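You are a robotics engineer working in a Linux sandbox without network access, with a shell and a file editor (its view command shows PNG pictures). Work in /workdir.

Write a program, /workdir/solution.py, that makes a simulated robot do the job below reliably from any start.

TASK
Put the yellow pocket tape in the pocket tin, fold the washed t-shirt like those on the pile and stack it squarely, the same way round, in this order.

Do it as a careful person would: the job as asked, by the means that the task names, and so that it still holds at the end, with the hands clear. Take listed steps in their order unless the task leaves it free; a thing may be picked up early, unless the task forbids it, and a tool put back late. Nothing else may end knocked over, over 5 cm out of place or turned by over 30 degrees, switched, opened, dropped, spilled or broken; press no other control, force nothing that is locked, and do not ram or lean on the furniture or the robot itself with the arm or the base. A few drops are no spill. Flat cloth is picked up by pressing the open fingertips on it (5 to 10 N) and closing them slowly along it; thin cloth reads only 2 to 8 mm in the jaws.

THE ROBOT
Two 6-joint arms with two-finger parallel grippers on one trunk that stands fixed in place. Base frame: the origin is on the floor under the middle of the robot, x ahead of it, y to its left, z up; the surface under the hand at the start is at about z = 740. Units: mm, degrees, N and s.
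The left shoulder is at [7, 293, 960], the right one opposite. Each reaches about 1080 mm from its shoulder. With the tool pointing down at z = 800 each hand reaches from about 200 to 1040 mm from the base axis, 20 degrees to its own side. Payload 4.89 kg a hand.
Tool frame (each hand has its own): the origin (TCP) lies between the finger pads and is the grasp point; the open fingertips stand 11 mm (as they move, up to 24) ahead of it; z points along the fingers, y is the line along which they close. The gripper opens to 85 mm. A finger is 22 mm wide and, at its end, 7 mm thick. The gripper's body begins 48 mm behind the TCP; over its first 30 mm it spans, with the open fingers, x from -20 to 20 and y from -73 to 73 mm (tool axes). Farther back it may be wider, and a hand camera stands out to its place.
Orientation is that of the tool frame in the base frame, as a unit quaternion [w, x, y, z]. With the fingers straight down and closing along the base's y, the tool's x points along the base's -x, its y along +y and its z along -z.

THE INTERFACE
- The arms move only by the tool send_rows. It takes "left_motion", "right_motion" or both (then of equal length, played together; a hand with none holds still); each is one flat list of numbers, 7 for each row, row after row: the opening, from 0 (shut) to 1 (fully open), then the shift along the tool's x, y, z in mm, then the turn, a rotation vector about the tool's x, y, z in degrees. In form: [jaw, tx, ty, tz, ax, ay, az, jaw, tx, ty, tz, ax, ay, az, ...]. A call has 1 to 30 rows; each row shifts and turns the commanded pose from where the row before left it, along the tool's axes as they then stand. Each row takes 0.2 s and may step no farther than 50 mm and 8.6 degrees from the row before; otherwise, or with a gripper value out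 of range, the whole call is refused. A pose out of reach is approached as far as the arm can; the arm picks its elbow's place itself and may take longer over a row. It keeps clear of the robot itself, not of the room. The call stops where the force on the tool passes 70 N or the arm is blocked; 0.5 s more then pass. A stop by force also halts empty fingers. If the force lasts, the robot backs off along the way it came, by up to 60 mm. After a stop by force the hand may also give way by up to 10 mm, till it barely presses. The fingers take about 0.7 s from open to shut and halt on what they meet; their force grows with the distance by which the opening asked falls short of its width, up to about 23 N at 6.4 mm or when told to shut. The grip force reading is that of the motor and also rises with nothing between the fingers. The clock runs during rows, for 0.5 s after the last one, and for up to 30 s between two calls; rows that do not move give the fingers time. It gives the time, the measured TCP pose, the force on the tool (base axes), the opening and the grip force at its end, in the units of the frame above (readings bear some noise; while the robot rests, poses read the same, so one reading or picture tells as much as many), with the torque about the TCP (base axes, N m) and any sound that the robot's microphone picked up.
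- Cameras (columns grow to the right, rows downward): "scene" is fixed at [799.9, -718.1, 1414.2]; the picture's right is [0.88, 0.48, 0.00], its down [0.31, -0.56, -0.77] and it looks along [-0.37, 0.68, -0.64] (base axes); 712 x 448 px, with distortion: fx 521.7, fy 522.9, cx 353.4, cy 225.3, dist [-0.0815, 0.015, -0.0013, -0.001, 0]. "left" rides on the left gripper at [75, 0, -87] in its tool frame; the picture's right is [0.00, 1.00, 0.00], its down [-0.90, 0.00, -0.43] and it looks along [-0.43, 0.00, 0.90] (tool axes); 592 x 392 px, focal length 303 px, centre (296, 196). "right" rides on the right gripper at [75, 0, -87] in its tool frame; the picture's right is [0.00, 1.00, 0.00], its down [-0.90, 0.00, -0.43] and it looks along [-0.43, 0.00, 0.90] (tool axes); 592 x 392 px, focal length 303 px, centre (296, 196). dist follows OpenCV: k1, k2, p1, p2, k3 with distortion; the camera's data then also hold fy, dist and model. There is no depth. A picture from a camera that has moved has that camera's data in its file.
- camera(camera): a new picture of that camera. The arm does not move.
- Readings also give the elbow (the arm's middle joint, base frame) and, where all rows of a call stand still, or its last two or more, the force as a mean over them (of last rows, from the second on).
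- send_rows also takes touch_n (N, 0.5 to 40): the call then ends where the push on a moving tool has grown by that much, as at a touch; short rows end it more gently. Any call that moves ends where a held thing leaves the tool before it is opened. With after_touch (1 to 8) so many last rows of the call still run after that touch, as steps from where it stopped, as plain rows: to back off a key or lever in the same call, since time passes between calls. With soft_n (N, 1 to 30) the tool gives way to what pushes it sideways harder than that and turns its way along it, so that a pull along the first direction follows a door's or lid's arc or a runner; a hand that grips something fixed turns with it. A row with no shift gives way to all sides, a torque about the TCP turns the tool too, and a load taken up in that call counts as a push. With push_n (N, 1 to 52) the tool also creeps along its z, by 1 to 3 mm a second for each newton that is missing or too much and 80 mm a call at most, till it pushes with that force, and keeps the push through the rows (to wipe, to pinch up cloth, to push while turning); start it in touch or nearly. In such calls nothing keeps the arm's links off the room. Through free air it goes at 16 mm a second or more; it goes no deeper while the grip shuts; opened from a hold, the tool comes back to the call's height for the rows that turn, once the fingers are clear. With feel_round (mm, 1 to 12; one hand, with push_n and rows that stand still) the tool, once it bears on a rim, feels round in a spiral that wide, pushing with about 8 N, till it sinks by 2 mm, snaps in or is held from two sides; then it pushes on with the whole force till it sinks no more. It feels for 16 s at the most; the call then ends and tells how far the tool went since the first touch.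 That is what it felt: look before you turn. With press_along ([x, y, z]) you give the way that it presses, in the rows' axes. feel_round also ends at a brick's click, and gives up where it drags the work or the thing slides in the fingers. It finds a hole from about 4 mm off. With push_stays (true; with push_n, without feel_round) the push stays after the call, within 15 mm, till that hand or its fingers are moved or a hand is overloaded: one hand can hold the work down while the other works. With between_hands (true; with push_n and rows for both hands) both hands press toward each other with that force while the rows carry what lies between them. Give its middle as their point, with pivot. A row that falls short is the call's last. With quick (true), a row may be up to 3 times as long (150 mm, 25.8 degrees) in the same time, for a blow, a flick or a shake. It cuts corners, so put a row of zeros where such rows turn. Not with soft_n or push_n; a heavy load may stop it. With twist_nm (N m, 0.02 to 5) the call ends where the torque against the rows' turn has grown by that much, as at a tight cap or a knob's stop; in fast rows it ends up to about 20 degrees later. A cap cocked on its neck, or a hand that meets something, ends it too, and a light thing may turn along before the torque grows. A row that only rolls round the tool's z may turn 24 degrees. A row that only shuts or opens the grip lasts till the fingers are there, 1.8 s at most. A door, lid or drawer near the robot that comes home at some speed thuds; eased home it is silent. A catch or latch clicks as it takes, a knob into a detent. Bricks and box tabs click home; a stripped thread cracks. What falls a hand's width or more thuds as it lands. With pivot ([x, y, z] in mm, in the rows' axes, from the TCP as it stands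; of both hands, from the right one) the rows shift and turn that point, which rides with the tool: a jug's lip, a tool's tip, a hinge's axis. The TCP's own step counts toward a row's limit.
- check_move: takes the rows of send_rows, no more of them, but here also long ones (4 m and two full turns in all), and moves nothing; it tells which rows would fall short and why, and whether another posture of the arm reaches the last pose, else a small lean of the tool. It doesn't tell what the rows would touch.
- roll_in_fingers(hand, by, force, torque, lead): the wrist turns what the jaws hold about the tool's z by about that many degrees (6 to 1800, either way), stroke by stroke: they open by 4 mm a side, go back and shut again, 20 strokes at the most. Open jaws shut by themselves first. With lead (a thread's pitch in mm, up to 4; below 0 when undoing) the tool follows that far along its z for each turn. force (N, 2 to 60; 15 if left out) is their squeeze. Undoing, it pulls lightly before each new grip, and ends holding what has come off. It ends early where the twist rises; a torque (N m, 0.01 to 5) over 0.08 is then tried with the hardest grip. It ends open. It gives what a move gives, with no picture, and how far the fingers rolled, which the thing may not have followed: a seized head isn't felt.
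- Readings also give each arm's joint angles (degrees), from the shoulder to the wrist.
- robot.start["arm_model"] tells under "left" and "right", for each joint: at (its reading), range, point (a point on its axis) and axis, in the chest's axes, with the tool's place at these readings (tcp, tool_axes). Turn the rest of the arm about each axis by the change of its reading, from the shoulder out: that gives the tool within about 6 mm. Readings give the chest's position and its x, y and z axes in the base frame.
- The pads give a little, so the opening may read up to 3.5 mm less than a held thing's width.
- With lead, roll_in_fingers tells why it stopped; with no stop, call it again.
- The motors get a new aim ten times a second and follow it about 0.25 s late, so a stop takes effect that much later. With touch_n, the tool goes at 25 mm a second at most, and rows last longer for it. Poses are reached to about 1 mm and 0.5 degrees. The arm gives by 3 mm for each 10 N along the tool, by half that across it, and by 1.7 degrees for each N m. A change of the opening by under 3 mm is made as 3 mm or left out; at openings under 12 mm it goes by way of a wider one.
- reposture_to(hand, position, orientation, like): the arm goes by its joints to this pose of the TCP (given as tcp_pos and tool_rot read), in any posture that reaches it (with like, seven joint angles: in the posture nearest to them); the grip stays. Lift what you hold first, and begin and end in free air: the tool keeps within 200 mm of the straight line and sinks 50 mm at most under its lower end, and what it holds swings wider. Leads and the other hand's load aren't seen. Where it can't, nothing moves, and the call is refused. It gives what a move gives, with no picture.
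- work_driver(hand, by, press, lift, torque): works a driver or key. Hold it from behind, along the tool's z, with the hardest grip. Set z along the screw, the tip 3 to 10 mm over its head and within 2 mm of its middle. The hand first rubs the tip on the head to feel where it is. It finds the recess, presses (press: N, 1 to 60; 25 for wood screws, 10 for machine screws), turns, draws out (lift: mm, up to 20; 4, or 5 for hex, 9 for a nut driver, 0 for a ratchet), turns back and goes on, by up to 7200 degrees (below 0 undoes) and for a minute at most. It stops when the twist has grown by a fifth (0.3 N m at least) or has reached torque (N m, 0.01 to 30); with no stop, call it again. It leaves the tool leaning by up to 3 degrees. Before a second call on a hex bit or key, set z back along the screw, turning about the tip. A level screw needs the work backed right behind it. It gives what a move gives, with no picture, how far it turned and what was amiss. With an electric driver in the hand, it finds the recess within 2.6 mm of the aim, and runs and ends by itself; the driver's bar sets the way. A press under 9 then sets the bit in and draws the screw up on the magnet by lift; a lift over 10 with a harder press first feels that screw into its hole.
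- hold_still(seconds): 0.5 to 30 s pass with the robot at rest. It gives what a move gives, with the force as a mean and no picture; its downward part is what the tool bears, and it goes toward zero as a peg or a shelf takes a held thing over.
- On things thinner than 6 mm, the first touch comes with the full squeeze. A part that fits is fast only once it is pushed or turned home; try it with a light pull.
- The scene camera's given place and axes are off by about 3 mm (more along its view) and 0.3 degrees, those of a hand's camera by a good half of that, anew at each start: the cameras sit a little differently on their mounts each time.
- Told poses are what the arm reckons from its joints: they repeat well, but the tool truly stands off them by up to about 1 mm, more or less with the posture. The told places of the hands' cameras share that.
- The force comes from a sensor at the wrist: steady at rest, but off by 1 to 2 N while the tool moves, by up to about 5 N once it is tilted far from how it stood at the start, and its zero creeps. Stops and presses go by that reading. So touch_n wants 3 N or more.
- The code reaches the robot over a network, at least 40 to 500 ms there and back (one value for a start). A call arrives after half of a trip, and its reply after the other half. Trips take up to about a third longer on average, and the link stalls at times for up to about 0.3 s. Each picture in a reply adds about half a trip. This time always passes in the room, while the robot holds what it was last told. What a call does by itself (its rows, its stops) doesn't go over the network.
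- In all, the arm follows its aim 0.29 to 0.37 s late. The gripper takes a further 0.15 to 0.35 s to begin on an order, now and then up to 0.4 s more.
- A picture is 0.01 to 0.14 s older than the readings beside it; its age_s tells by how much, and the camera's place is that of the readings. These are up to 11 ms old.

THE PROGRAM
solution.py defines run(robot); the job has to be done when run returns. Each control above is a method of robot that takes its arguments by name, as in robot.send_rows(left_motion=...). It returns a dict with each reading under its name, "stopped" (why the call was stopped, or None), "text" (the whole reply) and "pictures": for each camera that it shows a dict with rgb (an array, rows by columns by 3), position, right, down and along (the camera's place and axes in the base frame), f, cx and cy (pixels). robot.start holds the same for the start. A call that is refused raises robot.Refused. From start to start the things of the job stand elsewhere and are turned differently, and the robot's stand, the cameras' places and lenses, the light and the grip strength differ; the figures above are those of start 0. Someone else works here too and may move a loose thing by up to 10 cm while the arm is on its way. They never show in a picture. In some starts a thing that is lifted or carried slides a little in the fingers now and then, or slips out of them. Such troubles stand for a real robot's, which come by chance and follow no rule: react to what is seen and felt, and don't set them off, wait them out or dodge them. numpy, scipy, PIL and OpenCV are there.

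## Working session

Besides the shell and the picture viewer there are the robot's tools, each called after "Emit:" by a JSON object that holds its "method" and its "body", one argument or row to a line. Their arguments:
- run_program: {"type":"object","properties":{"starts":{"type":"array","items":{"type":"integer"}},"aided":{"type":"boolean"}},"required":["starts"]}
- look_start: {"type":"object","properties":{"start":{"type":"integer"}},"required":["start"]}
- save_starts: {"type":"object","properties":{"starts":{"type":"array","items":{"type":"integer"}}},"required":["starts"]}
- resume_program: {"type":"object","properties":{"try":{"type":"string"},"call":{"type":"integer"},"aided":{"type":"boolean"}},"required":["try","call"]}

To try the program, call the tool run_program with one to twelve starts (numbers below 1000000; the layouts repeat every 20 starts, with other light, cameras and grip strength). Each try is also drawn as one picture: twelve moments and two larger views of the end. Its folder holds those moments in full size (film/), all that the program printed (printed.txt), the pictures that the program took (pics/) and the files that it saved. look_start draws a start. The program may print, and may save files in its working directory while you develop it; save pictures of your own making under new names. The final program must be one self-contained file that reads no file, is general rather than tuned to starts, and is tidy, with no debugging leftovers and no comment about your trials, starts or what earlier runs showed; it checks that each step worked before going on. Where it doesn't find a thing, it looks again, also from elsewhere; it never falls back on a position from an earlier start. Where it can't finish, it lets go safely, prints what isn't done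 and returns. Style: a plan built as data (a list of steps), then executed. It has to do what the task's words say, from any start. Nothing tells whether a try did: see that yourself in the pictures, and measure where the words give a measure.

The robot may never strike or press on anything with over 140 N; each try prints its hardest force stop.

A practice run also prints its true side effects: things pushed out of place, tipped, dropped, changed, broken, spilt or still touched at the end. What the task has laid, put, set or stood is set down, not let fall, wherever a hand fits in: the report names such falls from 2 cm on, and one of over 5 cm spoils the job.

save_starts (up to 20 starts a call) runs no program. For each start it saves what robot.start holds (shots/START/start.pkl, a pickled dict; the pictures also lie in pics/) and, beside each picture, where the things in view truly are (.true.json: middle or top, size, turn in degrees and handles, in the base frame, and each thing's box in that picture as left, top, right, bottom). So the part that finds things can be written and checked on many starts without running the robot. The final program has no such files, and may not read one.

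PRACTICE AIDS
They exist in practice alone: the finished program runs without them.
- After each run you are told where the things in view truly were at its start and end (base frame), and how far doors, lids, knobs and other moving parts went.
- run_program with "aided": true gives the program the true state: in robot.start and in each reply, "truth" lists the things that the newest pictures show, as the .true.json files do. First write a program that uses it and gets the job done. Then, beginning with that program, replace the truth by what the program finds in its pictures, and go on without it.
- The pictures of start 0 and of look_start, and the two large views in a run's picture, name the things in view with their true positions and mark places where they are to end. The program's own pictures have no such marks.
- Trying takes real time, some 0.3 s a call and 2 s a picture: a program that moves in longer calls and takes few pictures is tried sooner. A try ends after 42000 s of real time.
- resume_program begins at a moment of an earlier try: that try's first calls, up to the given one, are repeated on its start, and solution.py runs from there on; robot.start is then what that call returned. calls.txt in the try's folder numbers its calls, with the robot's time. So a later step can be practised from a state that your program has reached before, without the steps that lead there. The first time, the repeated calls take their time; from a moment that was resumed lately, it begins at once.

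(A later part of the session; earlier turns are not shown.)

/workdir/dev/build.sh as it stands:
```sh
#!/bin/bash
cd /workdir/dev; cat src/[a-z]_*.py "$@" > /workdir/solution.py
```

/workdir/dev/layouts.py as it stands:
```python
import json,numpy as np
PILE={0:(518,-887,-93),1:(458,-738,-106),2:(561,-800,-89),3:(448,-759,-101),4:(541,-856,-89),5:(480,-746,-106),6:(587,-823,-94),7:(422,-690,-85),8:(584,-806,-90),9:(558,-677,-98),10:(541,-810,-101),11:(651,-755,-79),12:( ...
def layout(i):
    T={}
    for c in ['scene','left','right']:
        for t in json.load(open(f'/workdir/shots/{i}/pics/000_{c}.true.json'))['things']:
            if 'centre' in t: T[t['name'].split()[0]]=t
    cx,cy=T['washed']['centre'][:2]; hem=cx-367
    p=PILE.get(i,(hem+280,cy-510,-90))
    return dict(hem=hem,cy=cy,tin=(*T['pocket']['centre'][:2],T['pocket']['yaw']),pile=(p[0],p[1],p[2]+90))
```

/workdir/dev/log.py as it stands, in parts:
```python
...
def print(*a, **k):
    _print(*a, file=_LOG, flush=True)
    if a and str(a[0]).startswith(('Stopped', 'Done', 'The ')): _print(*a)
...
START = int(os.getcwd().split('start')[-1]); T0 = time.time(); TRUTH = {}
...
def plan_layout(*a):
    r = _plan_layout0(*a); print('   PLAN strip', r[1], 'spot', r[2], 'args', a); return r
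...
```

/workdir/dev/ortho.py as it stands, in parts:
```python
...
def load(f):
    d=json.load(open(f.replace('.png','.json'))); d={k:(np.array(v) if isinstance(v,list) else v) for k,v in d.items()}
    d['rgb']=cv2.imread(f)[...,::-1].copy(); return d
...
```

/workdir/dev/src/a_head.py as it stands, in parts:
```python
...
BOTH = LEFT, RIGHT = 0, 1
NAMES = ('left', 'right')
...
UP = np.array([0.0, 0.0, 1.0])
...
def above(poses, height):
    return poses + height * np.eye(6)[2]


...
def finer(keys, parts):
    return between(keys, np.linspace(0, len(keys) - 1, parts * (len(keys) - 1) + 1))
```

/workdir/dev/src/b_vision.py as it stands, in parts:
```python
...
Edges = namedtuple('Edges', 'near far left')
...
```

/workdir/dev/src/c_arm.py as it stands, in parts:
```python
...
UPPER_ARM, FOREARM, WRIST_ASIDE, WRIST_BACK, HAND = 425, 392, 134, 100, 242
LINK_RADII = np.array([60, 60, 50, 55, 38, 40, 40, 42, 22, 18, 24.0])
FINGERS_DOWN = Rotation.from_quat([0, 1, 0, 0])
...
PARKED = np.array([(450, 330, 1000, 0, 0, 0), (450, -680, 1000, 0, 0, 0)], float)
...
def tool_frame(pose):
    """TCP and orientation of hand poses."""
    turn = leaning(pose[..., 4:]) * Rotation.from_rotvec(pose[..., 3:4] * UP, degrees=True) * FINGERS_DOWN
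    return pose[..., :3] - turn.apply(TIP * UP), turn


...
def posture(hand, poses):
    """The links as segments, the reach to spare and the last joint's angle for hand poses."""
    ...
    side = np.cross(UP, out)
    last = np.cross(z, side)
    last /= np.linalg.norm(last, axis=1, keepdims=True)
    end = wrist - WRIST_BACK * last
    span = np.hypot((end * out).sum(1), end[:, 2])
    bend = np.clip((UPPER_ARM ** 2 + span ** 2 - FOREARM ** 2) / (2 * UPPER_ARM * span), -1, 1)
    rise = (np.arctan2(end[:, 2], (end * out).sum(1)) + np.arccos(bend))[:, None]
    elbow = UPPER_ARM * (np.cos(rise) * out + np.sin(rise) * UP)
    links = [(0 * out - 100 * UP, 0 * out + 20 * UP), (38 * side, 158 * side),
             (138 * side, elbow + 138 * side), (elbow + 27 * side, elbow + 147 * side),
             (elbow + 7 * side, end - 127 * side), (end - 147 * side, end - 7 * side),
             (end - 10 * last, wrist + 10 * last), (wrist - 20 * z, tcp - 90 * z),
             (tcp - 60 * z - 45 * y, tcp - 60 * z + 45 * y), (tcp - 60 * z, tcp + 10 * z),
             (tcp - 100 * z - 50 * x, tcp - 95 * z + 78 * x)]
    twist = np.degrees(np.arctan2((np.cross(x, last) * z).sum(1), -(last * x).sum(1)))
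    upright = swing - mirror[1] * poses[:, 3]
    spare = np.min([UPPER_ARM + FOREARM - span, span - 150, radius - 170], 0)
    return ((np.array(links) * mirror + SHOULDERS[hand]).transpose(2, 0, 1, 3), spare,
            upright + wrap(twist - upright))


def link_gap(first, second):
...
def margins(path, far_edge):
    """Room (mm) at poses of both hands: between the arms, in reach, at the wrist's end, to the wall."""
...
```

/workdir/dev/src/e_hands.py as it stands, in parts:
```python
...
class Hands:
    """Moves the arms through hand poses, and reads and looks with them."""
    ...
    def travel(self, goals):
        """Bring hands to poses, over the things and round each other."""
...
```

Emit:
{"method": "run_program", "body": {
  "starts": [1,2,3],
  "aided": true
}}

```text
start 1: the program ran to its end; ended at 59 s after 222 calls; force stops 0; side effects: none; picture: runs/011_start1/film.png
truly, at the start (base frame, mm): yellow pocket tape middle [288.0, 157.0, 753.0], turned -133.0 degrees; pocket tin top [535.0, 206.0, 743.0], turned -91.0 degrees; washed orange crew t-shirt middle [605.0, -190.0, 742.0], its own corners (two of the hem, then the upper outer ends) [[238.0, 59.0, 742.0], [238.0, -439.0, 742.0], [787.0, -552.0, 741.0], [787.0, 172.0, 741.0]], the middle of its top edge [918.0, -190.0, 742.0], 100% lying open; pocket tin middle [535.0, 206.0, 754.0], turned -1.0 degrees
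truly, at the end (base frame, mm): yellow pocket tape middle [288.0, 157.0, 753.0], turned -133.0 degrees; pocket tin top [535.0, 206.0, 743.0], turned -91.0 degrees; washed orange crew t-shirt middle [605.0, -190.0, 742.0], its own corners (two of the hem, then the upper outer ends) [[238.0, 59.0, 742.0], [238.0, -439.0, 742.0], [787.0, -552.0, 741.0], [787.0, 172.0, 741.0]], the middle of its top edge [918.0, -190.0, 742.0], 100% lying open; folded orange crew t-shirt middle [458.0, -738.0, 789.0], turned -106.0 degrees; folded orange crew t-shirt middle [464.0, -745.0, 769.0], turned -105.0 degrees; folded orange crew t-shirt middle [470.0, -737.0, 749.0], turned -108.0 degrees; pocket tin middle [535.0, 206.0, 754.0], turned -1.0 degrees
Done 221

start 2: the program ran to its end; ended at 45 s after 224 calls; force stops 0; side effects: none; picture: runs/011_start2/film.png
truly, at the start (base frame, mm): yellow pocket tape middle [413.0, 112.0, 753.0], turned -76.0 degrees; pocket tin top [571.0, 213.0, 743.0], turned -98.0 degrees; washed orange crew t-shirt middle [655.0, -240.0, 742.0], its own corners (two of the hem, then the upper outer ends) [[288.0, 9.0, 742.0], [288.0, -489.0, 742.0], [837.0, -602.0, 741.0], [837.0, 122.0, 741.0]], the middle of its top edge [968.0, -240.0, 742.0], 100% lying open; pocket tin middle [571.0, 213.0, 754.0], turned -8.0 degrees
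truly, at the end (base frame, mm): yellow pocket tape middle [413.0, 112.0, 753.0], turned -76.0 degrees; pocket tin top [571.0, 213.0, 743.0], turned -98.0 degrees; washed orange crew t-shirt middle [655.0, -240.0, 742.0], its own corners (two of the hem, then the upper outer ends) [[288.0, 9.0, 742.0], [288.0, -489.0, 742.0], [837.0, -602.0, 741.0], [837.0, 122.0, 741.0]], the middle of its top edge [968.0, -240.0, 742.0], 100% lying open; folded orange crew t-shirt middle [561.0, -800.0, 789.0], turned -89.0 degrees; folded orange crew t-shirt middle [570.0, -803.0, 769.0], turned -88.0 degrees; folded orange crew t-shirt middle [577.0, -800.0, 749.0], turned -90.0 degrees; pocket tin middle [571.0, 213.0, 754.0], turned -8.0 degrees
Done 223

start 3: the program ran to its end; ended at 73 s after 226 calls; force stops 0; side effects: none; picture: runs/011_start3/film.png
truly, at the start (base frame, mm): yellow pocket tape middle [322.0, 275.0, 753.0], turned 62.0 degrees; pocket tin top [457.0, 156.0, 743.0], turned -64.0 degrees; washed orange crew t-shirt middle [605.0, -190.0, 742.0], its own corners (two of the hem, then the upper outer ends) [[238.0, 59.0, 742.0], [238.0, -439.0, 742.0], [788.0, -552.0, 741.0], [787.0, 172.0, 741.0]], the middle of its top edge [919.0, -190.0, 742.0], 100% lying open; pocket tin middle [457.0, 156.0, 754.0], turned 26.0 degrees
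truly, at the end (base frame, mm): yellow pocket tape middle [322.0, 275.0, 753.0], turned 62.0 degrees; pocket tin top [457.0, 156.0, 743.0], turned -64.0 degrees; washed orange crew t-shirt middle [605.0, -190.0, 742.0], its own corners (two of the hem, then the upper outer ends) [[238.0, 59.0, 742.0], [238.0, -439.0, 742.0], [788.0, -552.0, 741.0], [787.0, 172.0, 741.0]], the middle of its top edge [919.0, -190.0, 742.0], 100% lying open; folded orange crew t-shirt middle [448.0, -759.0, 789.0], turned -101.0 degrees; folded orange crew t-shirt middle [455.0, -772.0, 769.0], turned -100.0 degrees; folded orange crew t-shirt middle [461.0, -764.0, 749.0], turned -102.0 degrees; pocket tin middle [457.0, 156.0, 754.0], turned 26.0 degrees
Done 225
```

```bash
cd /workdir/dev; head -c 1800 ../runs/011_start1/log.txt; cat > t.py <<'E'
import pickle,re,collections
exec(''.join(open(f'/workdir/dev/src/{f}.py').read() for f in ('a_head','b_vision','c_arm','d_plan')))
np.set_printoptions(linewidth=200,suppress=True,precision=0)
def gaps(first,second):
    points = first[:, :, None, 0] + np.linspace(0, 1, 41)[:, None] * np.diff(first, axis=2)
    way = np.diff(second, axis=2)[:, None, None, :, 0]
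    offset = points[:, :, :, None] - second[:, None, None, :, 0]
    part = np.clip((offset * way).sum(-1) / (way * way).sum(-1), 0, 1)
    distance = np.linalg.norm(offset - part[..., None] * way, axis=-1).min(2)
    return (distance - LINK_RADII[:, None] - LINK_RADII)
D=sum([pickle.load(open(f'/workdir/runs/011_start{k}/gaps.pkl','rb')) for k in (1,2,3)],[])
by=collections.defaultdict(list); other=collections.Counter(); B=[]; free=[]
for path,text in D:
    m=re.findall(r'row (\d+): ([^;)]*)',text)
    if not m: other['none']+=1; free.append(path[-1]); i=30
    else:
        i,why=min((int(a),b) for a,b in m)
        if 'other arm' not in why or i<=4: other[(why,i<=4)]+=1; continue
        B.append((path[i-1]+path[i])/2)
    P=((path[i-1]+path[i])/2)[None]; G=gaps(*[posture(h,P[:,h])[0] for h in BOTH])[0]; j=G.argmin()
    by[(int(j//11),int(j%11),bool(m))].append(G.min())
print(other)
for k in sorted(by): print(k,len(by[k]),np.percentile(by[k],[0,25,50,75,100]))
pickle.dump((np.array(B),np.array(free)),open('bound.pkl','wb'))
E
python3 t.py
```

```text
  3.6 (   8) _follow<travel                           | [ 450  330 1000    0    0    0] F[ 0 -1  0] w85.0 | [ 450 -680 1000    0    0    0] F[0 0 0] w85.0 
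every row is in reach
every row is in reach
right hand would fall short: row 18, 19, 20, 21, 22, 23, 24, 25, 26, 27, 28, 29, 30 (row 18: the arm would meet the other arm; short by 4.0 mm and 0.0 degrees; another posture of the arm reaches the last pose)
left hand would fall short: row 29, 30 (row 29: the arm would meet the other arm; short by 7.0 mm and 1.0 degrees; no clear posture reaches the last pose from here)
every row is in reach
Done 221
Counter({'none': 378, ("the arm would meet the robot's body", True): 101, ("the arm would meet the robot's body", False): 10})
(3, 7, False) 1 [-1. -1. -1. -1. -1.]
(5, 7, False) 1 [-16. -16. -16. -16. -16.]
(6, 1, False) 1 [-18. -18. -18. -18. -18.]
(6, 1, True) 5 [ 4.  7. 11. 12. 21.]
(6, 2, False) 23 [-24. -14.  -7.  -3.   3.]
(6, 2, True) 20 [-10.  -2.  10.  21.  46.]
(6, 3, False) 5 [-21. -16. -12. -12.   1.]
(6, 3, True) 3 [32. 32. 33. 34. 36.]
(6, 5, False) 1 [-8. -8. -8. -8. -8.]
(6, 6, False) 26 [-22. -14.  -9.  -6.   2.]
(6, 6, True) 7 [-17. -10.  -3.   2.   3.]
(6, 7, False) 47 [-26. -15. -11.  -4.   3.]
(6, 7, True) 15 [-11.  -6.  -1.   1.  14.]
(6, 10, False) 2 [-16. -15. -14. -14. -13.]
(7, 1, False) 7 [-16. -14.  -1.   1.   2.]
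(7, 1, True) 13 [-4.  1.  8. 15. 17.]
(7, 2, False) 28 [-24. -16.  -9.  -3.   1.]
(7, 2, True) 28 [-10.  -2.   1.   9.  47.]
(7, 3, False) 13 [-21. -15. -13.  -9.  -6.]
(7, 3, True) 4 [28. 29. 35. 44. 53.]
(7, 6, False) 17 [-22. -18. -12.  -9.  -1.]
(7, 6, True) 5 [-6. -4. -3. -3. -2.]
(7, 7, False) 16 [-25. -17. -13.  -7.  -2.]
(7, 7, True) 6 [-4. -2. -0.  1.  2.]
(7, 8, False) 1 [-13. -13. -13. -13. -13.]
(7, 10, False) 6 [-17. -16.  -8.  -2.  -2.]
(7, 10, True) 1 [-5. -5. -5. -5. -5.]
(8, 1, False) 2 [-22. -21. -21. -20. -19.]
(8, 1, True) 20 [ 4. 11. 17. 19. 33.]
(8, 2, False) 16 [-22. -13.  -9.  -1.   1.]
(8, 2, True) 18 [ 2.  8. 26. 35. 54.]
(8, 3, False) 1 [-18. -18. -18. -18. -18.]
(8, 3, True) 1 [59. 59. 59. 59. 59.]
(8, 6, False) 1 [-22. -22. -22. -22. -22.]
(8, 7, True) 1 [11. 11. 11. 11. 11.]
(8, 10, False) 1 [-4. -4. -4. -4. -4.]
(9, 0, False) 1 [-2. -2. -2. -2. -2.]
(9, 0, True) 1 [33. 33. 33. 33. 33.]
(9, 1, False) 4 [-14. -11.  -7.  -4.  -1.]
(9, 1, True) 1 [46. 46. 46. 46. 46.]
(9, 2, False) 2 [-14. -13. -11. -10.  -8.]
(9, 2, True) 5 [13. 17. 31. 33. 34.]
(10, 0, False) 1 [-19. -19. -19. -19. -19.]
(10, 1, False) 8 [-19. -11.  -6.  -5.  -2.]
(10, 1, True) 12 [-9.  4.  8. 11. 15.]
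(10, 2, False) 10 [-20. -15.  -9.  -6.   1.]
(10, 2, True) 6 [ 9. 12. 16. 17. 39.]
(10, 6, False) 2 [-20. -17. -13. -10.  -6.]
(10, 6, True) 1 [-2. -2. -2. -2. -2.]
(10, 7, False) 13 [-21.  -8.  -2.  -1.   2.]
(10, 7, True) 2 [-8. -7. -6. -6. -5.]
(10, 10, False) 121 [-23. -11.  -6.  -2.   1.]
(10, 10, True) 5 [-8. -7. -1. -0. 37.]
```

```bash
cd /workdir/dev; cat > t2.py <<'E'
import pickle,re,collections
src=''.join(open(f'/workdir/dev/src/{f}.py').read() for f in ('a_head','b_vision','c_arm','d_plan'))
i=src.index("    links = [(0 * out"); j=src.index("    twist = np.degrees")
src=src[:i]+'''    p = PAR
    links = [(0 * out - 100 * UP, 0 * out + 20 * UP), (p[0] * side, p[1] * side),
             (p[2] * side, elbow + p[2] * side), (elbow + p[3] * side, elbow + p[4] * side),
             (elbow + p[5] * side, end + p[6] * side), (end + p[7] * side, end + p[8] * side),
             (end + p[9] * last, wrist + p[10] * last), (wrist + p[11] * z, tcp + p[12] * z),
             (tcp + p[13] * z - p[14] * y, tcp + p[13] * z + p[14] * y), (tcp - 60 * z, tcp + p[15] * z),
             (tcp - 100 * z + p[16] * x, tcp + p[17] * z + p[18] * x)]
'''+src[j:]
exec(src)
np.set_printoptions(linewidth=200,suppress=True,precision=0)
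B,F=pickle.load(open('bound.pkl','rb'))
P0=np.array([38,158,138,27,147,7,-127,-147,-7,-10,10,-20,-90,-60,45,10,-50,-95,78.]); R0=LINK_RADII.copy()
def res(v,show=False):
    global PAR,LINK_RADII
    PAR=v[:19]; LINK_RADII=v[19:]
    gb=margins(B,2000)[:,0]; gf=margins(F,2000)[:,0]
    if show: print('boundary',np.percentile(gb,[0,5,25,50,75,95,99,100]),'free',np.percentile(gf,[0,5,25,50])); return gb
    return np.r_[gb*np.where(gb>0,2,1),0.5*np.minimum(gf,0),0.4*(v-np.r_[P0,R0])]
res(np.r_[P0,R0],1)
r=least_squares(res,np.r_[P0,R0],x_scale=10,diff_step=0.01,max_nfev=40); print(r.x[:19],r.x[19:]); gb=res(r.x,1)
for P in ([[341,-67,863,0,-4,0],[913,-116,876,0,5,0]],[[366,-139,786,-3,-21,1],[972,-176,784,-3,23,-2]],[[428,-38,864,0,3,0],[935,-161,908,0,13,0]],[[369,-33,842,0,-3,0],[972,-37,835,0,23,0]],[[266,-38,860,0,0,0],[870,-38,860,0,0,0]],[[382,-233,825,77,20,-3],[332,-449,823,77,3,1]]):
    print(margins(np.array([P],float),1100)[0,0])
print(B[np.argsort(-gb)[:5]].reshape(5,12))
D=sum([pickle.load(open(f'/workdir/runs/011_start{k}/gaps.pkl','rb')) for k in (1,2,3)],[])
n=0
for path,text in D:
    if 'body' in text:
        for l in text.split('\n'):
            m=re.search(r"^(\w+) hand.*row (\d+): the arm would meet the robot's body; (short by [\d.]+)",l)
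            if m and (int(m[2])>4 or n<10): n+=1; print(m[1],m[2],m[3],path[int(m[2]),NAMES.index(m[1])])
E
python3 t2.py
```

```text
boundary [-16.  -9.  -1.   8.  18.  41.  54.  59.] free [-25. -23. -16. -10.]
[  38.  168.  141.   27.  193.    7. -124. -141.   -7.  -31.    9.  -33.  -87.  -40.   40.   61.  -68.  -88.   94.] [78. 66. 55. 64. 30. 26. 34. 38. 41.  7. 10.]
boundary [-25. -16.  -8.  -0.   4.  12.  20.  21.] free [-68. -44. -18.  -7.]
-9.683469051078326
2.106321328190276
40.521995186081895
-17.72701098642475
35.6354695355282
52.81619683364478
[[ 195. -182. 1022.  -43.   15.    3.  694. -624. 1021.  -44.  -31.   -3.]
 [ 338. -436.  808.  -28.  -27.  -21.  851. -712.  824.  -26.  -10.  -17.]
 [ 342. -249.  908.  -45.   27.   -2.  739. -658.  885.  -48.    1.   25.]
 [ 246.  -89.  901.    2.    1.    5.  850.  -65.  904.   10.    7.   17.]
 [ 205. -110. 1062.  -41.   26.   19.  695. -481. 1065.  -35.   41.  -49.]]
left 4 short by 148.0 [   0. -211. 1007.  -16.   30.  -16.]
left 4 short by 111.0 [ -27. -205.  765.  -26.   14.    7.]
left 4 short by 86.0 [ 152. -123.  784.  -67.   43.  -16.]
left 4 short by 151.0 [-50. -72. 918.  -3.  18.  -0.]
right 22 short by 5.0 [ 268. -484.  904. -107.    7.   28.]
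left 4 short by 181.0 [  -8. -256. 1106.   -9.   35.  -40.]
left 4 short by 283.0 [ -98. -253.  946.  -21.   33.   20.]
left 4 short by 11.0 [106. -59. 930. -60.  27.  15.]
left 14 short by 6.0 [ 185. -120.  744.  -30.  -18.    3.]
left 4 short by 4.0 [193. -60. 749.   7.  15.   1.]
left 6 short by 6.0 [ 194. -129.  774.  -40.  -14.   -1.]
left 6 short by 8.0 [ 167. -147.  783.  -22.  -23.   -0.]
left 28 short by 5.0 [ 206. -218.  743.  -48.   -1.   -3.]
left 26 short by 7.0 [ 168. -428.  759.  -14.  -36.   -2.]
left 20 short by 3.0 [ 207. -196.  757.  -57.  -12.  -10.]
left 18 short by 5.0 [ 204. -187.  758.  -41.   -1.   -9.]
right 14 short by 3.0 [ 158. -129.  797.  -12.   -9.  -14.]
left 21 short by 6.0 [ 117. -159.  801.  -35.  -21.   -1.]
```

```bash
cd /workdir/dev; python3 - <<'E'
p='/workdir/dev/src/c_arm.py'; s=open(p).read()
i=s.index("    links = [(0 * out"); j=s.index("    twist = np.degrees")
s=s[:i]+'''    links = [(0 * out - 100 * UP, 0 * out + 20 * UP), (38 * side, 168 * side),
             (141 * side, elbow + 141 * side), (elbow + 27 * side, elbow + 193 * side),
             (elbow + 7 * side, end - 124 * side), (end - 141 * side, end - 7 * side),
             (end - 31 * last, wrist + 9 * last), (wrist - 33 * z, tcp - 87 * z),
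             (tcp - 40 * z - 40 * y, tcp - 40 * z + 40 * y), (tcp - 60 * z, tcp + 15 * z),
             (tcp - 100 * z - 68 * x, tcp - 88 * z + 94 * x)]
'''+s[j:]
s=s.replace("[60, 60, 50, 55, 38, 40, 40, 42, 22, 18, 24.0]","[78, 66, 55, 64, 30, 26, 34, 38, 41, 15, 10.0]")
open(p,'w').write(s)
E
cat > gen.py <<'E'
import sys,pickle,time
exec(''.join(open(f'/workdir/dev/src/{f}.py').read() for f in ('a_head','b_vision','c_arm','d_plan')))
from layouts import layout
_pf=plan_fold; ALL=[]
def plan_fold(*a):
    r=_pf(*a); ALL.append(r[0]); return r
for k in map(int,sys.argv[2:]):
    L=layout(k)
    try: plan_layout(np.array([L['hem'],L['cy'],0.]),np.array(L['tin'],float),np.array(L['pile'],float),800,Edges(L['hem']-38,L['hem']+752,L['cy']+735))
    except Trouble as e: print(k,e)
pickle.dump(ALL,open(sys.argv[1],'wb'))
E
export OMP_NUM_THREADS=1; (python3 gen.py p0.pkl 0 1 2 3 4 5 6 7 8 9 &  python3 gen.py p1.pkl 10 11 12 13 14 15 16 17 18 19; wait)
cat > x3.py <<'E'
def run(robot):
    import re
    rng = np.random.default_rng(START); hands = Hands(robot); hands.travel(dict(enumerate(PARKED))); out = []
    ALL = sum([pickle.load(open(f'/workdir/dev/p{i}.pkl', 'rb')) for i in (0, 1)], [])
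    S = np.concatenate([np.r_[P, P[:3], P[:3], above(P[:1], 60), above(P[:1], 120)] for P in ALL])
    G = margins(S, 2000)[:, 0]; body = START % 3 == 0
    S = S[S[..., 0].min(1) < 330] if body else S[G < 70]
    sc = np.array([40, 40, 25, 6, 12, 12])
    while len(out) < 300:
        p0 = S[rng.integers(len(S))]
        if body:
            d = rng.normal(0, .6, (2, 6)) * sc; h = p0[:, 0].argmin(); d[1 - h] = 0; d[h, 0] = -130; d[h, 2] = abs(d[h, 2])
            p = p0 + d; q = p0.copy(); q[h, 0] += 40
            if margins(finer([q, p], 6), 2000)[:, 0].min() < 20:
                p[1 - h] = q[1 - h] = PARKED[1 - h] + [100, 300 * (1 if h else -1), 0, 0, 0, 0]
            if margins(finer([q, p], 6), 2000)[:, 0].min() < 20: continue
        else:
            C = p0 + rng.normal(0, 1, (60, 2, 6)) * sc * rng.uniform(.5, 1.6); C[..., 2] = np.maximum(C[..., 2], 742); m = margins(C, 2000)
            a = (m[:, 1:].min(1) > 5) & (m[:, 0] < -15) & (m[:, 0] > -45); b = (m[:, 1:].min(1) > 5) & (m[:, 0] > 50)
            if not a.any() or not b.any(): continue
            p = C[a][0]; q = C[b][np.argmin(np.abs((C[b] - p) / sc).sum((1, 2)))]
        for pre in ([[PARKED[0], (PARKED[1] + q[1]) / 2], [PARKED[0], q[1]], [(PARKED[0] + q[0]) / 2, q[1]]], [[(PARKED[0] + q[0]) / 2, PARKED[1]], [q[0], PARKED[1]], [q[0], (PARKED[1] + q[1]) / 2]]):
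            path = np.concatenate([[hands.poses], pre, finer([q, p], 26)]); m = margins(finer(path[:5], 8), 2000)
            if m.min() > 0 and m[:, 0].min() > 40: break
        else: continue
        mo = {}
        for h in BOTH:
            tcp, turn = tool_frame(path[:, h]); back = turn[:-1].inv()
            mo[NAMES[h] + '_motion'] = np.round(np.c_[np.full(30, .5), back.apply(np.diff(tcp, axis=0)), (back * turn[1:]).as_rotvec(degrees=True)], 3).ravel().tolist()
        try: text = robot.check_move(**mo)['text']
        except robot.Refused as e: print('refused', e); continue
        out.append((path, text))
    pickle.dump(out, open('gaps.pkl', 'wb')); print('Done', len(out))
E
./build.sh log.py x3.py
```

```text
(no output)
```

Emit:
{"method": "run_program", "body": {
  "starts": [1,2,3,4],
  "aided": true
}}

```text
start 1: the program ran to its end; ended at 77 s after 301 calls; force stops 0; side effects: none; picture: runs/012_start1/film.png
truly, at the start (base frame, mm): yellow pocket tape middle [288.0, 157.0, 753.0], turned -133.0 degrees; pocket tin top [535.0, 206.0, 743.0], turned -91.0 degrees; washed orange crew t-shirt middle [605.0, -190.0, 742.0], its own corners (two of the hem, then the upper outer ends) [[238.0, 59.0, 742.0], [238.0, -439.0, 742.0], [787.0, -552.0, 741.0], [787.0, 172.0, 741.0]], the middle of its top edge [918.0, -190.0, 742.0], 100% lying open; pocket tin middle [535.0, 206.0, 754.0], turned -1.0 degrees
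truly, at the end (base frame, mm): yellow pocket tape middle [288.0, 157.0, 753.0], turned -133.0 degrees; pocket tin top [535.0, 206.0, 743.0], turned -91.0 degrees; washed orange crew t-shirt middle [605.0, -190.0, 742.0], its own corners (two of the hem, then the upper outer ends) [[238.0, 59.0, 742.0], [238.0, -439.0, 742.0], [787.0, -552.0, 741.0], [787.0, 172.0, 741.0]], the middle of its top edge [918.0, -190.0, 742.0], 100% lying open; folded orange crew t-shirt middle [458.0, -738.0, 789.0], turned -106.0 degrees; folded orange crew t-shirt middle [464.0, -745.0, 769.0], turned -105.0 degrees; folded orange crew t-shirt middle [470.0, -737.0, 749.0], turned -108.0 degrees; pocket tin middle [535.0, 206.0, 754.0], turned -1.0 degrees
Done 300

start 2: the program ran to its end; ended at 57 s after 301 calls; force stops 0; side effects: none; picture: runs/012_start2/film.png
truly, at the start (base frame, mm): yellow pocket tape middle [413.0, 112.0, 753.0], turned -76.0 degrees; pocket tin top [571.0, 213.0, 743.0], turned -98.0 degrees; washed orange crew t-shirt middle [655.0, -240.0, 742.0], its own corners (two of the hem, then the upper outer ends) [[288.0, 9.0, 742.0], [288.0, -489.0, 742.0], [837.0, -602.0, 741.0], [837.0, 122.0, 741.0]], the middle of its top edge [968.0, -240.0, 742.0], 100% lying open; pocket tin middle [571.0, 213.0, 754.0], turned -8.0 degrees
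truly, at the end (base frame, mm): yellow pocket tape middle [413.0, 112.0, 753.0], turned -76.0 degrees; pocket tin top [571.0, 213.0, 743.0], turned -98.0 degrees; washed orange crew t-shirt middle [655.0, -240.0, 742.0], its own corners (two of the hem, then the upper outer ends) [[288.0, 9.0, 742.0], [288.0, -489.0, 742.0], [837.0, -602.0, 741.0], [837.0, 122.0, 741.0]], the middle of its top edge [968.0, -240.0, 742.0], 100% lying open; folded orange crew t-shirt middle [561.0, -800.0, 789.0], turned -89.0 degrees; folded orange crew t-shirt middle [570.0, -803.0, 769.0], turned -88.0 degrees; folded orange crew t-shirt middle [577.0, -800.0, 749.0], turned -90.0 degrees; pocket tin middle [571.0, 213.0, 754.0], turned -8.0 degrees
Done 300

start 3: the program ran to its end; ended at 94 s after 301 calls; force stops 0; side effects: none; picture: runs/012_start3/film.png
truly, at the start (base frame, mm): yellow pocket tape middle [322.0, 275.0, 753.0], turned 62.0 degrees; pocket tin top [457.0, 156.0, 743.0], turned -64.0 degrees; washed orange crew t-shirt middle [605.0, -190.0, 742.0], its own corners (two of the hem, then the upper outer ends) [[238.0, 59.0, 742.0], [238.0, -439.0, 742.0], [788.0, -552.0, 741.0], [787.0, 172.0, 741.0]], the middle of its top edge [919.0, -190.0, 742.0], 100% lying open; pocket tin middle [457.0, 156.0, 754.0], turned 26.0 degrees
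truly, at the end (base frame, mm): yellow pocket tape middle [322.0, 275.0, 753.0], turned 62.0 degrees; pocket tin top [457.0, 156.0, 743.0], turned -64.0 degrees; washed orange crew t-shirt middle [605.0, -190.0, 742.0], its own corners (two of the hem, then the upper outer ends) [[238.0, 59.0, 742.0], [238.0, -439.0, 742.0], [788.0, -552.0, 741.0], [787.0, 172.0, 741.0]], the middle of its top edge [919.0, -190.0, 742.0], 100% lying open; folded orange crew t-shirt middle [448.0, -759.0, 789.0], turned -101.0 degrees; folded orange crew t-shirt middle [455.0, -772.0, 769.0], turned -100.0 degrees; folded orange crew t-shirt middle [461.0, -764.0, 749.0], turned -102.0 degrees; pocket tin middle [457.0, 156.0, 754.0], turned 26.0 degrees
Done 300

start 4: the program ran to its end; ended at 24 s after 301 calls; force stops 0; side effects: none; picture: runs/012_start4/film.png
truly, at the start (base frame, mm): yellow pocket tape middle [400.0, 119.0, 753.0], turned 66.0 degrees; pocket tin top [659.0, 160.0, 743.0], turned -73.0 degrees; washed orange crew t-shirt middle [705.0, -290.0, 742.0], its own corners (two of the hem, then the upper outer ends) [[338.0, -41.0, 742.0], [338.0, -539.0, 742.0], [888.0, -652.0, 741.0], [887.0, 72.0, 741.0]], the middle of its top edge [1019.0, -290.0, 742.0], 100% lying open; pocket tin middle [659.0, 160.0, 754.0], turned 17.0 degrees
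truly, at the end (base frame, mm): yellow pocket tape middle [400.0, 119.0, 753.0], turned 66.0 degrees; pocket tin top [659.0, 160.0, 743.0], turned -73.0 degrees; washed orange crew t-shirt middle [705.0, -290.0, 742.0], its own corners (two of the hem, then the upper outer ends) [[338.0, -41.0, 742.0], [338.0, -539.0, 742.0], [888.0, -652.0, 741.0], [887.0, 72.0, 741.0]], the middle of its top edge [1019.0, -290.0, 742.0], 100% lying open; folded orange crew t-shirt middle [541.0, -856.0, 789.0], turned -89.0 degrees; folded orange crew t-shirt middle [550.0, -858.0, 769.0], turned -88.0 degrees; folded orange crew t-shirt middle [557.0, -855.0, 749.0], turned -91.0 degrees; pocket tin middle [659.0, 160.0, 754.0], turned 17.0 degrees
Done 300
```

```bash
cd /workdir/dev; cat > t2.py <<'E'
import pickle,re,collections,glob
src=''.join(open(f'/workdir/dev/src/{f}.py').read() for f in ('a_head','b_vision','c_arm','d_plan'))
i=src.index("    links = [(0 * out"); j=src.index("    twist = np.degrees")
src=src[:i]+'''    p = PAR
    up = (elbow / UPPER_ARM)
    links = [(0 * out - 100 * UP, 0 * out + p[19] * UP), (p[0] * side, p[1] * side),
             (p[2] * side, elbow + p[20] * side), (elbow + p[3] * side, elbow + p[4] * side),
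             (elbow + p[5] * side, end + p[6] * side), (end + p[7] * side, end + p[8] * side),
             (end + p[9] * last, wrist + p[10] * last), (wrist + p[11] * z, tcp + p[12] * z),
             (tcp + p[13] * z - p[14] * y, tcp + p[13] * z + p[14] * y), (tcp - 60 * z, tcp + p[15] * z),
             (tcp - 100 * z + p[16] * x, tcp + p[17] * z + p[18] * x)]
'''+src[j:]
exec(src)
np.set_printoptions(linewidth=200,suppress=True,precision=0)
B=[];F=[];BB=[];FB=[]
for f in glob.glob('/workdir/runs/01[12]_start*/gaps.pkl'):
  for path,text in pickle.load(open(f,'rb')):
    m=[(int(a),b,NAMES.index(h)) for h,a,b in re.findall(r'(left|right) hand[^\n]*?\(row (\d+): ([^;)]*)',text)]
    if not m: F.append(path[-1]); continue
    i,why,h=min(m)
    if i<=4: continue
    if 'other arm' in why: B.append((path[i-1]+path[i])/2)
    elif 'body' in why: BB.append(((path[i-1]+path[i])/2,h))
B=np.array(B);F=np.array(F); print(len(B),len(F),len(BB))
pickle.dump((B,F,BB),open('bound.pkl','wb'))
P0=np.array([38,168,141,27,193,7,-124,-141,-7,-31,9,-33,-87,-40,40,15,-68,-88,94.,20,141]); R0=LINK_RADII.copy()
def res(v,show=False):
    global PAR,LINK_RADII
    PAR=v[:21]; LINK_RADII=v[21:]
    g=lambda X:link_gap(posture(0,X[:,0])[0],posture(1,X[:,1])[0])
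    gb=g(B); gf=g(F)
    if show: print('boundary',np.percentile(gb,[0,5,25,50,75,95,99,100]),'free',np.percentile(gf,[0,5,25,50])); return gb
    return np.r_[gb*np.where(gb>0,2,1),0.7*np.minimum(gf,0),0.4*(v-np.r_[P0,R0])]
res(np.r_[P0,R0],1)
r=least_squares(res,np.r_[P0,R0],x_scale=10,diff_step=0.01,max_nfev=25); print(r.x[:21],r.x[21:]); gb=res(r.x,1)
for P in ([[341,-67,863,0,-4,0],[913,-116,876,0,5,0]],[[366,-139,786,-3,-21,1],[972,-176,784,-3,23,-2]],[[428,-38,864,0,3,0],[935,-161,908,0,13,0]],[[369,-33,842,0,-3,0],[972,-37,835,0,23,0]],[[266,-38,860,0,0,0],[870,-38,860,0,0,0]],[[382,-233,825,77,20,-3],[332,-449,823,77,3,1]]):
    print(margins(np.array([P],float),1100)[0,0])
def gaps(first,second):
    points = first[:, :, None, 0] + np.linspace(0, 1, 41)[:, None] * np.diff(first, axis=2)
    way = np.diff(second, axis=2)[:, None, None, :, 0]
    offset = points[:, :, :, None] - second[:, None, None, :, 0]
    part = np.clip((offset * way).sum(-1) / (way * way).sum(-1), 0, 1)
    distance = np.linalg.norm(offset - part[..., None] * way, axis=-1).min(2)
    return (distance - LINK_RADII[:, None] - LINK_RADII)
G=gaps(posture(0,B[:,0])[0],posture(1,B[:,1])[0]).reshape(len(B),-1); j=G.argmin(1)
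for k in np.unique(j):
    if (j==k).sum()>4: print(k//11,k%11,(j==k).sum(),np.percentile(G.min(1)[j==k],[0,25,50,75,100]))
E
python3 t2.py
```

```text
478 1208 75
boundary [-38. -19. -10.  -1.   4.  15.  22.  27.] free [-68. -42. -30. -19.]
[  38.  172.  162.   21.  189.   74. -118. -132.   -7.  -31.   11.  -40. -161.  -54.   68.   61.  -79.  -82.  107.   47.  133.] [86. 66. 50. 60.  0.  1. 32. 35. 18.  7.  2.]
boundary [-30. -17.  -7.   2.   8.  18.  25.  35.] free [-58. -36. -21. -10.]
-0.12506838624612016
7.040481035106573
50.45316942072554
-7.802755860402819
44.24078802515441
51.344579966614454
4 7 6 [-11.  -3.  -0.   9.  19.]
6 1 12 [-17.  -6.   1.  12.  13.]
6 2 40 [-21.  -8.  -3.   7.  23.]
6 3 24 [-13.  -3.   5.   9.  35.]
6 6 24 [-7. -0.  3.  5. 10.]
6 7 58 [-4.  4.  7. 11. 17.]
6 8 18 [-7. -5. -1. 13. 19.]
6 10 6 [-18.  -3.   3.  10.  16.]
7 1 25 [-17. -10.  -4.   7.  17.]
7 2 65 [-23. -10.  -7.   1.  25.]
7 3 61 [-21.  -8.   4.  14.  30.]
7 6 10 [-1.  3.  5.  7.  9.]
7 7 14 [-8.  3.  5.  6.  8.]
8 1 32 [-30. -10.  -5.   2.  16.]
8 2 21 [-25. -13.  -0.  10.  35.]
8 3 8 [-14.  -9.  -2.   9.  20.]
9 1 5 [-6. -3.  0.  2.  2.]
10 1 16 [-20.  -6.  -3.   3.  13.]
10 7 5 [-13.  -7.   2.   6.   7.]
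```

```bash
cd /workdir/dev; ls -la . src; wc -l src/*; cat build.sh
```

```text
.:
total 9488
drwxr-xr-x 3 agent agent    4096 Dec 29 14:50 .
drwxr-xr-x 7 agent agent    4096 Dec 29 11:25 ..
-rw-r--r-- 1 agent agent  964663 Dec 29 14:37 a.png
-rw-r--r-- 1 agent agent  172144 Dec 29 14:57 bound.pkl
-rwxr-xr-x 1 agent agent      76 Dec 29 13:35 build.sh
-rw-r--r-- 1 agent agent     883 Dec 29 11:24 e1.py
-rw-r--r-- 1 agent agent    1158 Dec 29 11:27 e2.py
-rw-r--r-- 1 agent agent     975 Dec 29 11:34 e3.py
-rw-r--r-- 1 agent agent     970 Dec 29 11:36 e4.py
-rw-r--r-- 1 agent agent     481 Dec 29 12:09 e5.py
-rw-r--r-- 1 agent agent    3874 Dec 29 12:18 e6.py
-rw-r--r-- 1 agent agent    1636 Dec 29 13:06 e7.py
-rw-r--r-- 1 agent agent     513 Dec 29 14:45 gen.py
-rw-r--r-- 1 agent agent    2459 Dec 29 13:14 geo.py
-rw-r--r-- 1 agent agent    2551 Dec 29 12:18 kin.py
-rw-r--r-- 1 agent agent     790 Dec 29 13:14 layouts.py
-rw-r--r-- 1 agent agent    5153 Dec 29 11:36 lib.py
-rw-r--r-- 1 agent agent    2947 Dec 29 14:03 log.py
-rw-r--r-- 1 agent agent  515464 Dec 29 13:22 m_left.png
-rw-r--r-- 1 agent agent 2909858 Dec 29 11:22 m_right.png
-rw-r--r-- 1 agent agent 4549907 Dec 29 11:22 m_scene.png
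-rw-r--r-- 1 agent agent     829 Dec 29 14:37 meas.py
-rwxr-xr-x 1 agent agent      64 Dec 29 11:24 mk.sh
-rw-r--r-- 1 agent agent    2433 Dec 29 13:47 mock.py
-rw-r--r-- 1 agent agent     748 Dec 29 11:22 mont.py
-rw-r--r-- 1 agent agent    3371 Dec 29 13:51 o0.txt
-rw-r--r-- 1 agent agent    3411 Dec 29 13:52 o1.txt
-rw-r--r-- 1 agent agent    2517 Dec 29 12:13 opt.py
-rw-r--r-- 1 agent agent    1339 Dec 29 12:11 ortho.py
-rw-r--r-- 1 agent agent  152062 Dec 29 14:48 p0.pkl
-rw-r--r-- 1 agent agent  283472 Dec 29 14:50 p1.pkl
-rw-r--r-- 1 agent agent    6615 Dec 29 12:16 plan.py
-rw-r--r-- 1 agent agent     301 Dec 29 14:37 show.py
drwxr-xr-x 2 agent agent    4096 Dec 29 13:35 src
-rw-r--r-- 1 agent agent    1409 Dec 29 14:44 t.py
-rw-r--r-- 1 agent agent    3048 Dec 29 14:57 t2.py
-rw-r--r-- 1 agent agent    1102 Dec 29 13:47 test_plan.py
-rw-r--r-- 1 agent agent     874 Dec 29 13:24 test_vis.py
-rw-r--r-- 1 agent agent     261 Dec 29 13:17 views.py
-rw-r--r-- 1 agent agent     468 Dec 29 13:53 x1.py
-rw-r--r-- 1 agent agent     281 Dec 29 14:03 x2.py
-rw-r--r-- 1 agent agent    2271 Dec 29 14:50 x3.py

src:
total 52
drwxr-xr-x 2 agent agent 4096 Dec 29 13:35 .
drwxr-xr-x 3 agent agent 4096 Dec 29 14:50 ..
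-rw-r--r-- 1 agent agent 3298 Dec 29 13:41 a_head.py
-rw-r--r-- 1 agent agent 7693 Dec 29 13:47 b_vision.py
-rw-r--r-- 1 agent agent 4734 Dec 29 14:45 c_arm.py
-rw-r--r-- 1 agent agent 8183 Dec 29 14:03 d_plan.py
-rw-r--r-- 1 agent agent 5828 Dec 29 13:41 e_hands.py
-rw-r--r-- 1 agent agent 7961 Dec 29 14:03 f_job.py
   96 src/a_head.py
  147 src/b_vision.py
   97 src/c_arm.py
  154 src/d_plan.py
  127 src/e_hands.py
  191 src/f_job.py
  812 total
#!/bin/bash
cd /workdir/dev; cat src/[a-z]_*.py "$@" > /workdir/solution.py
```

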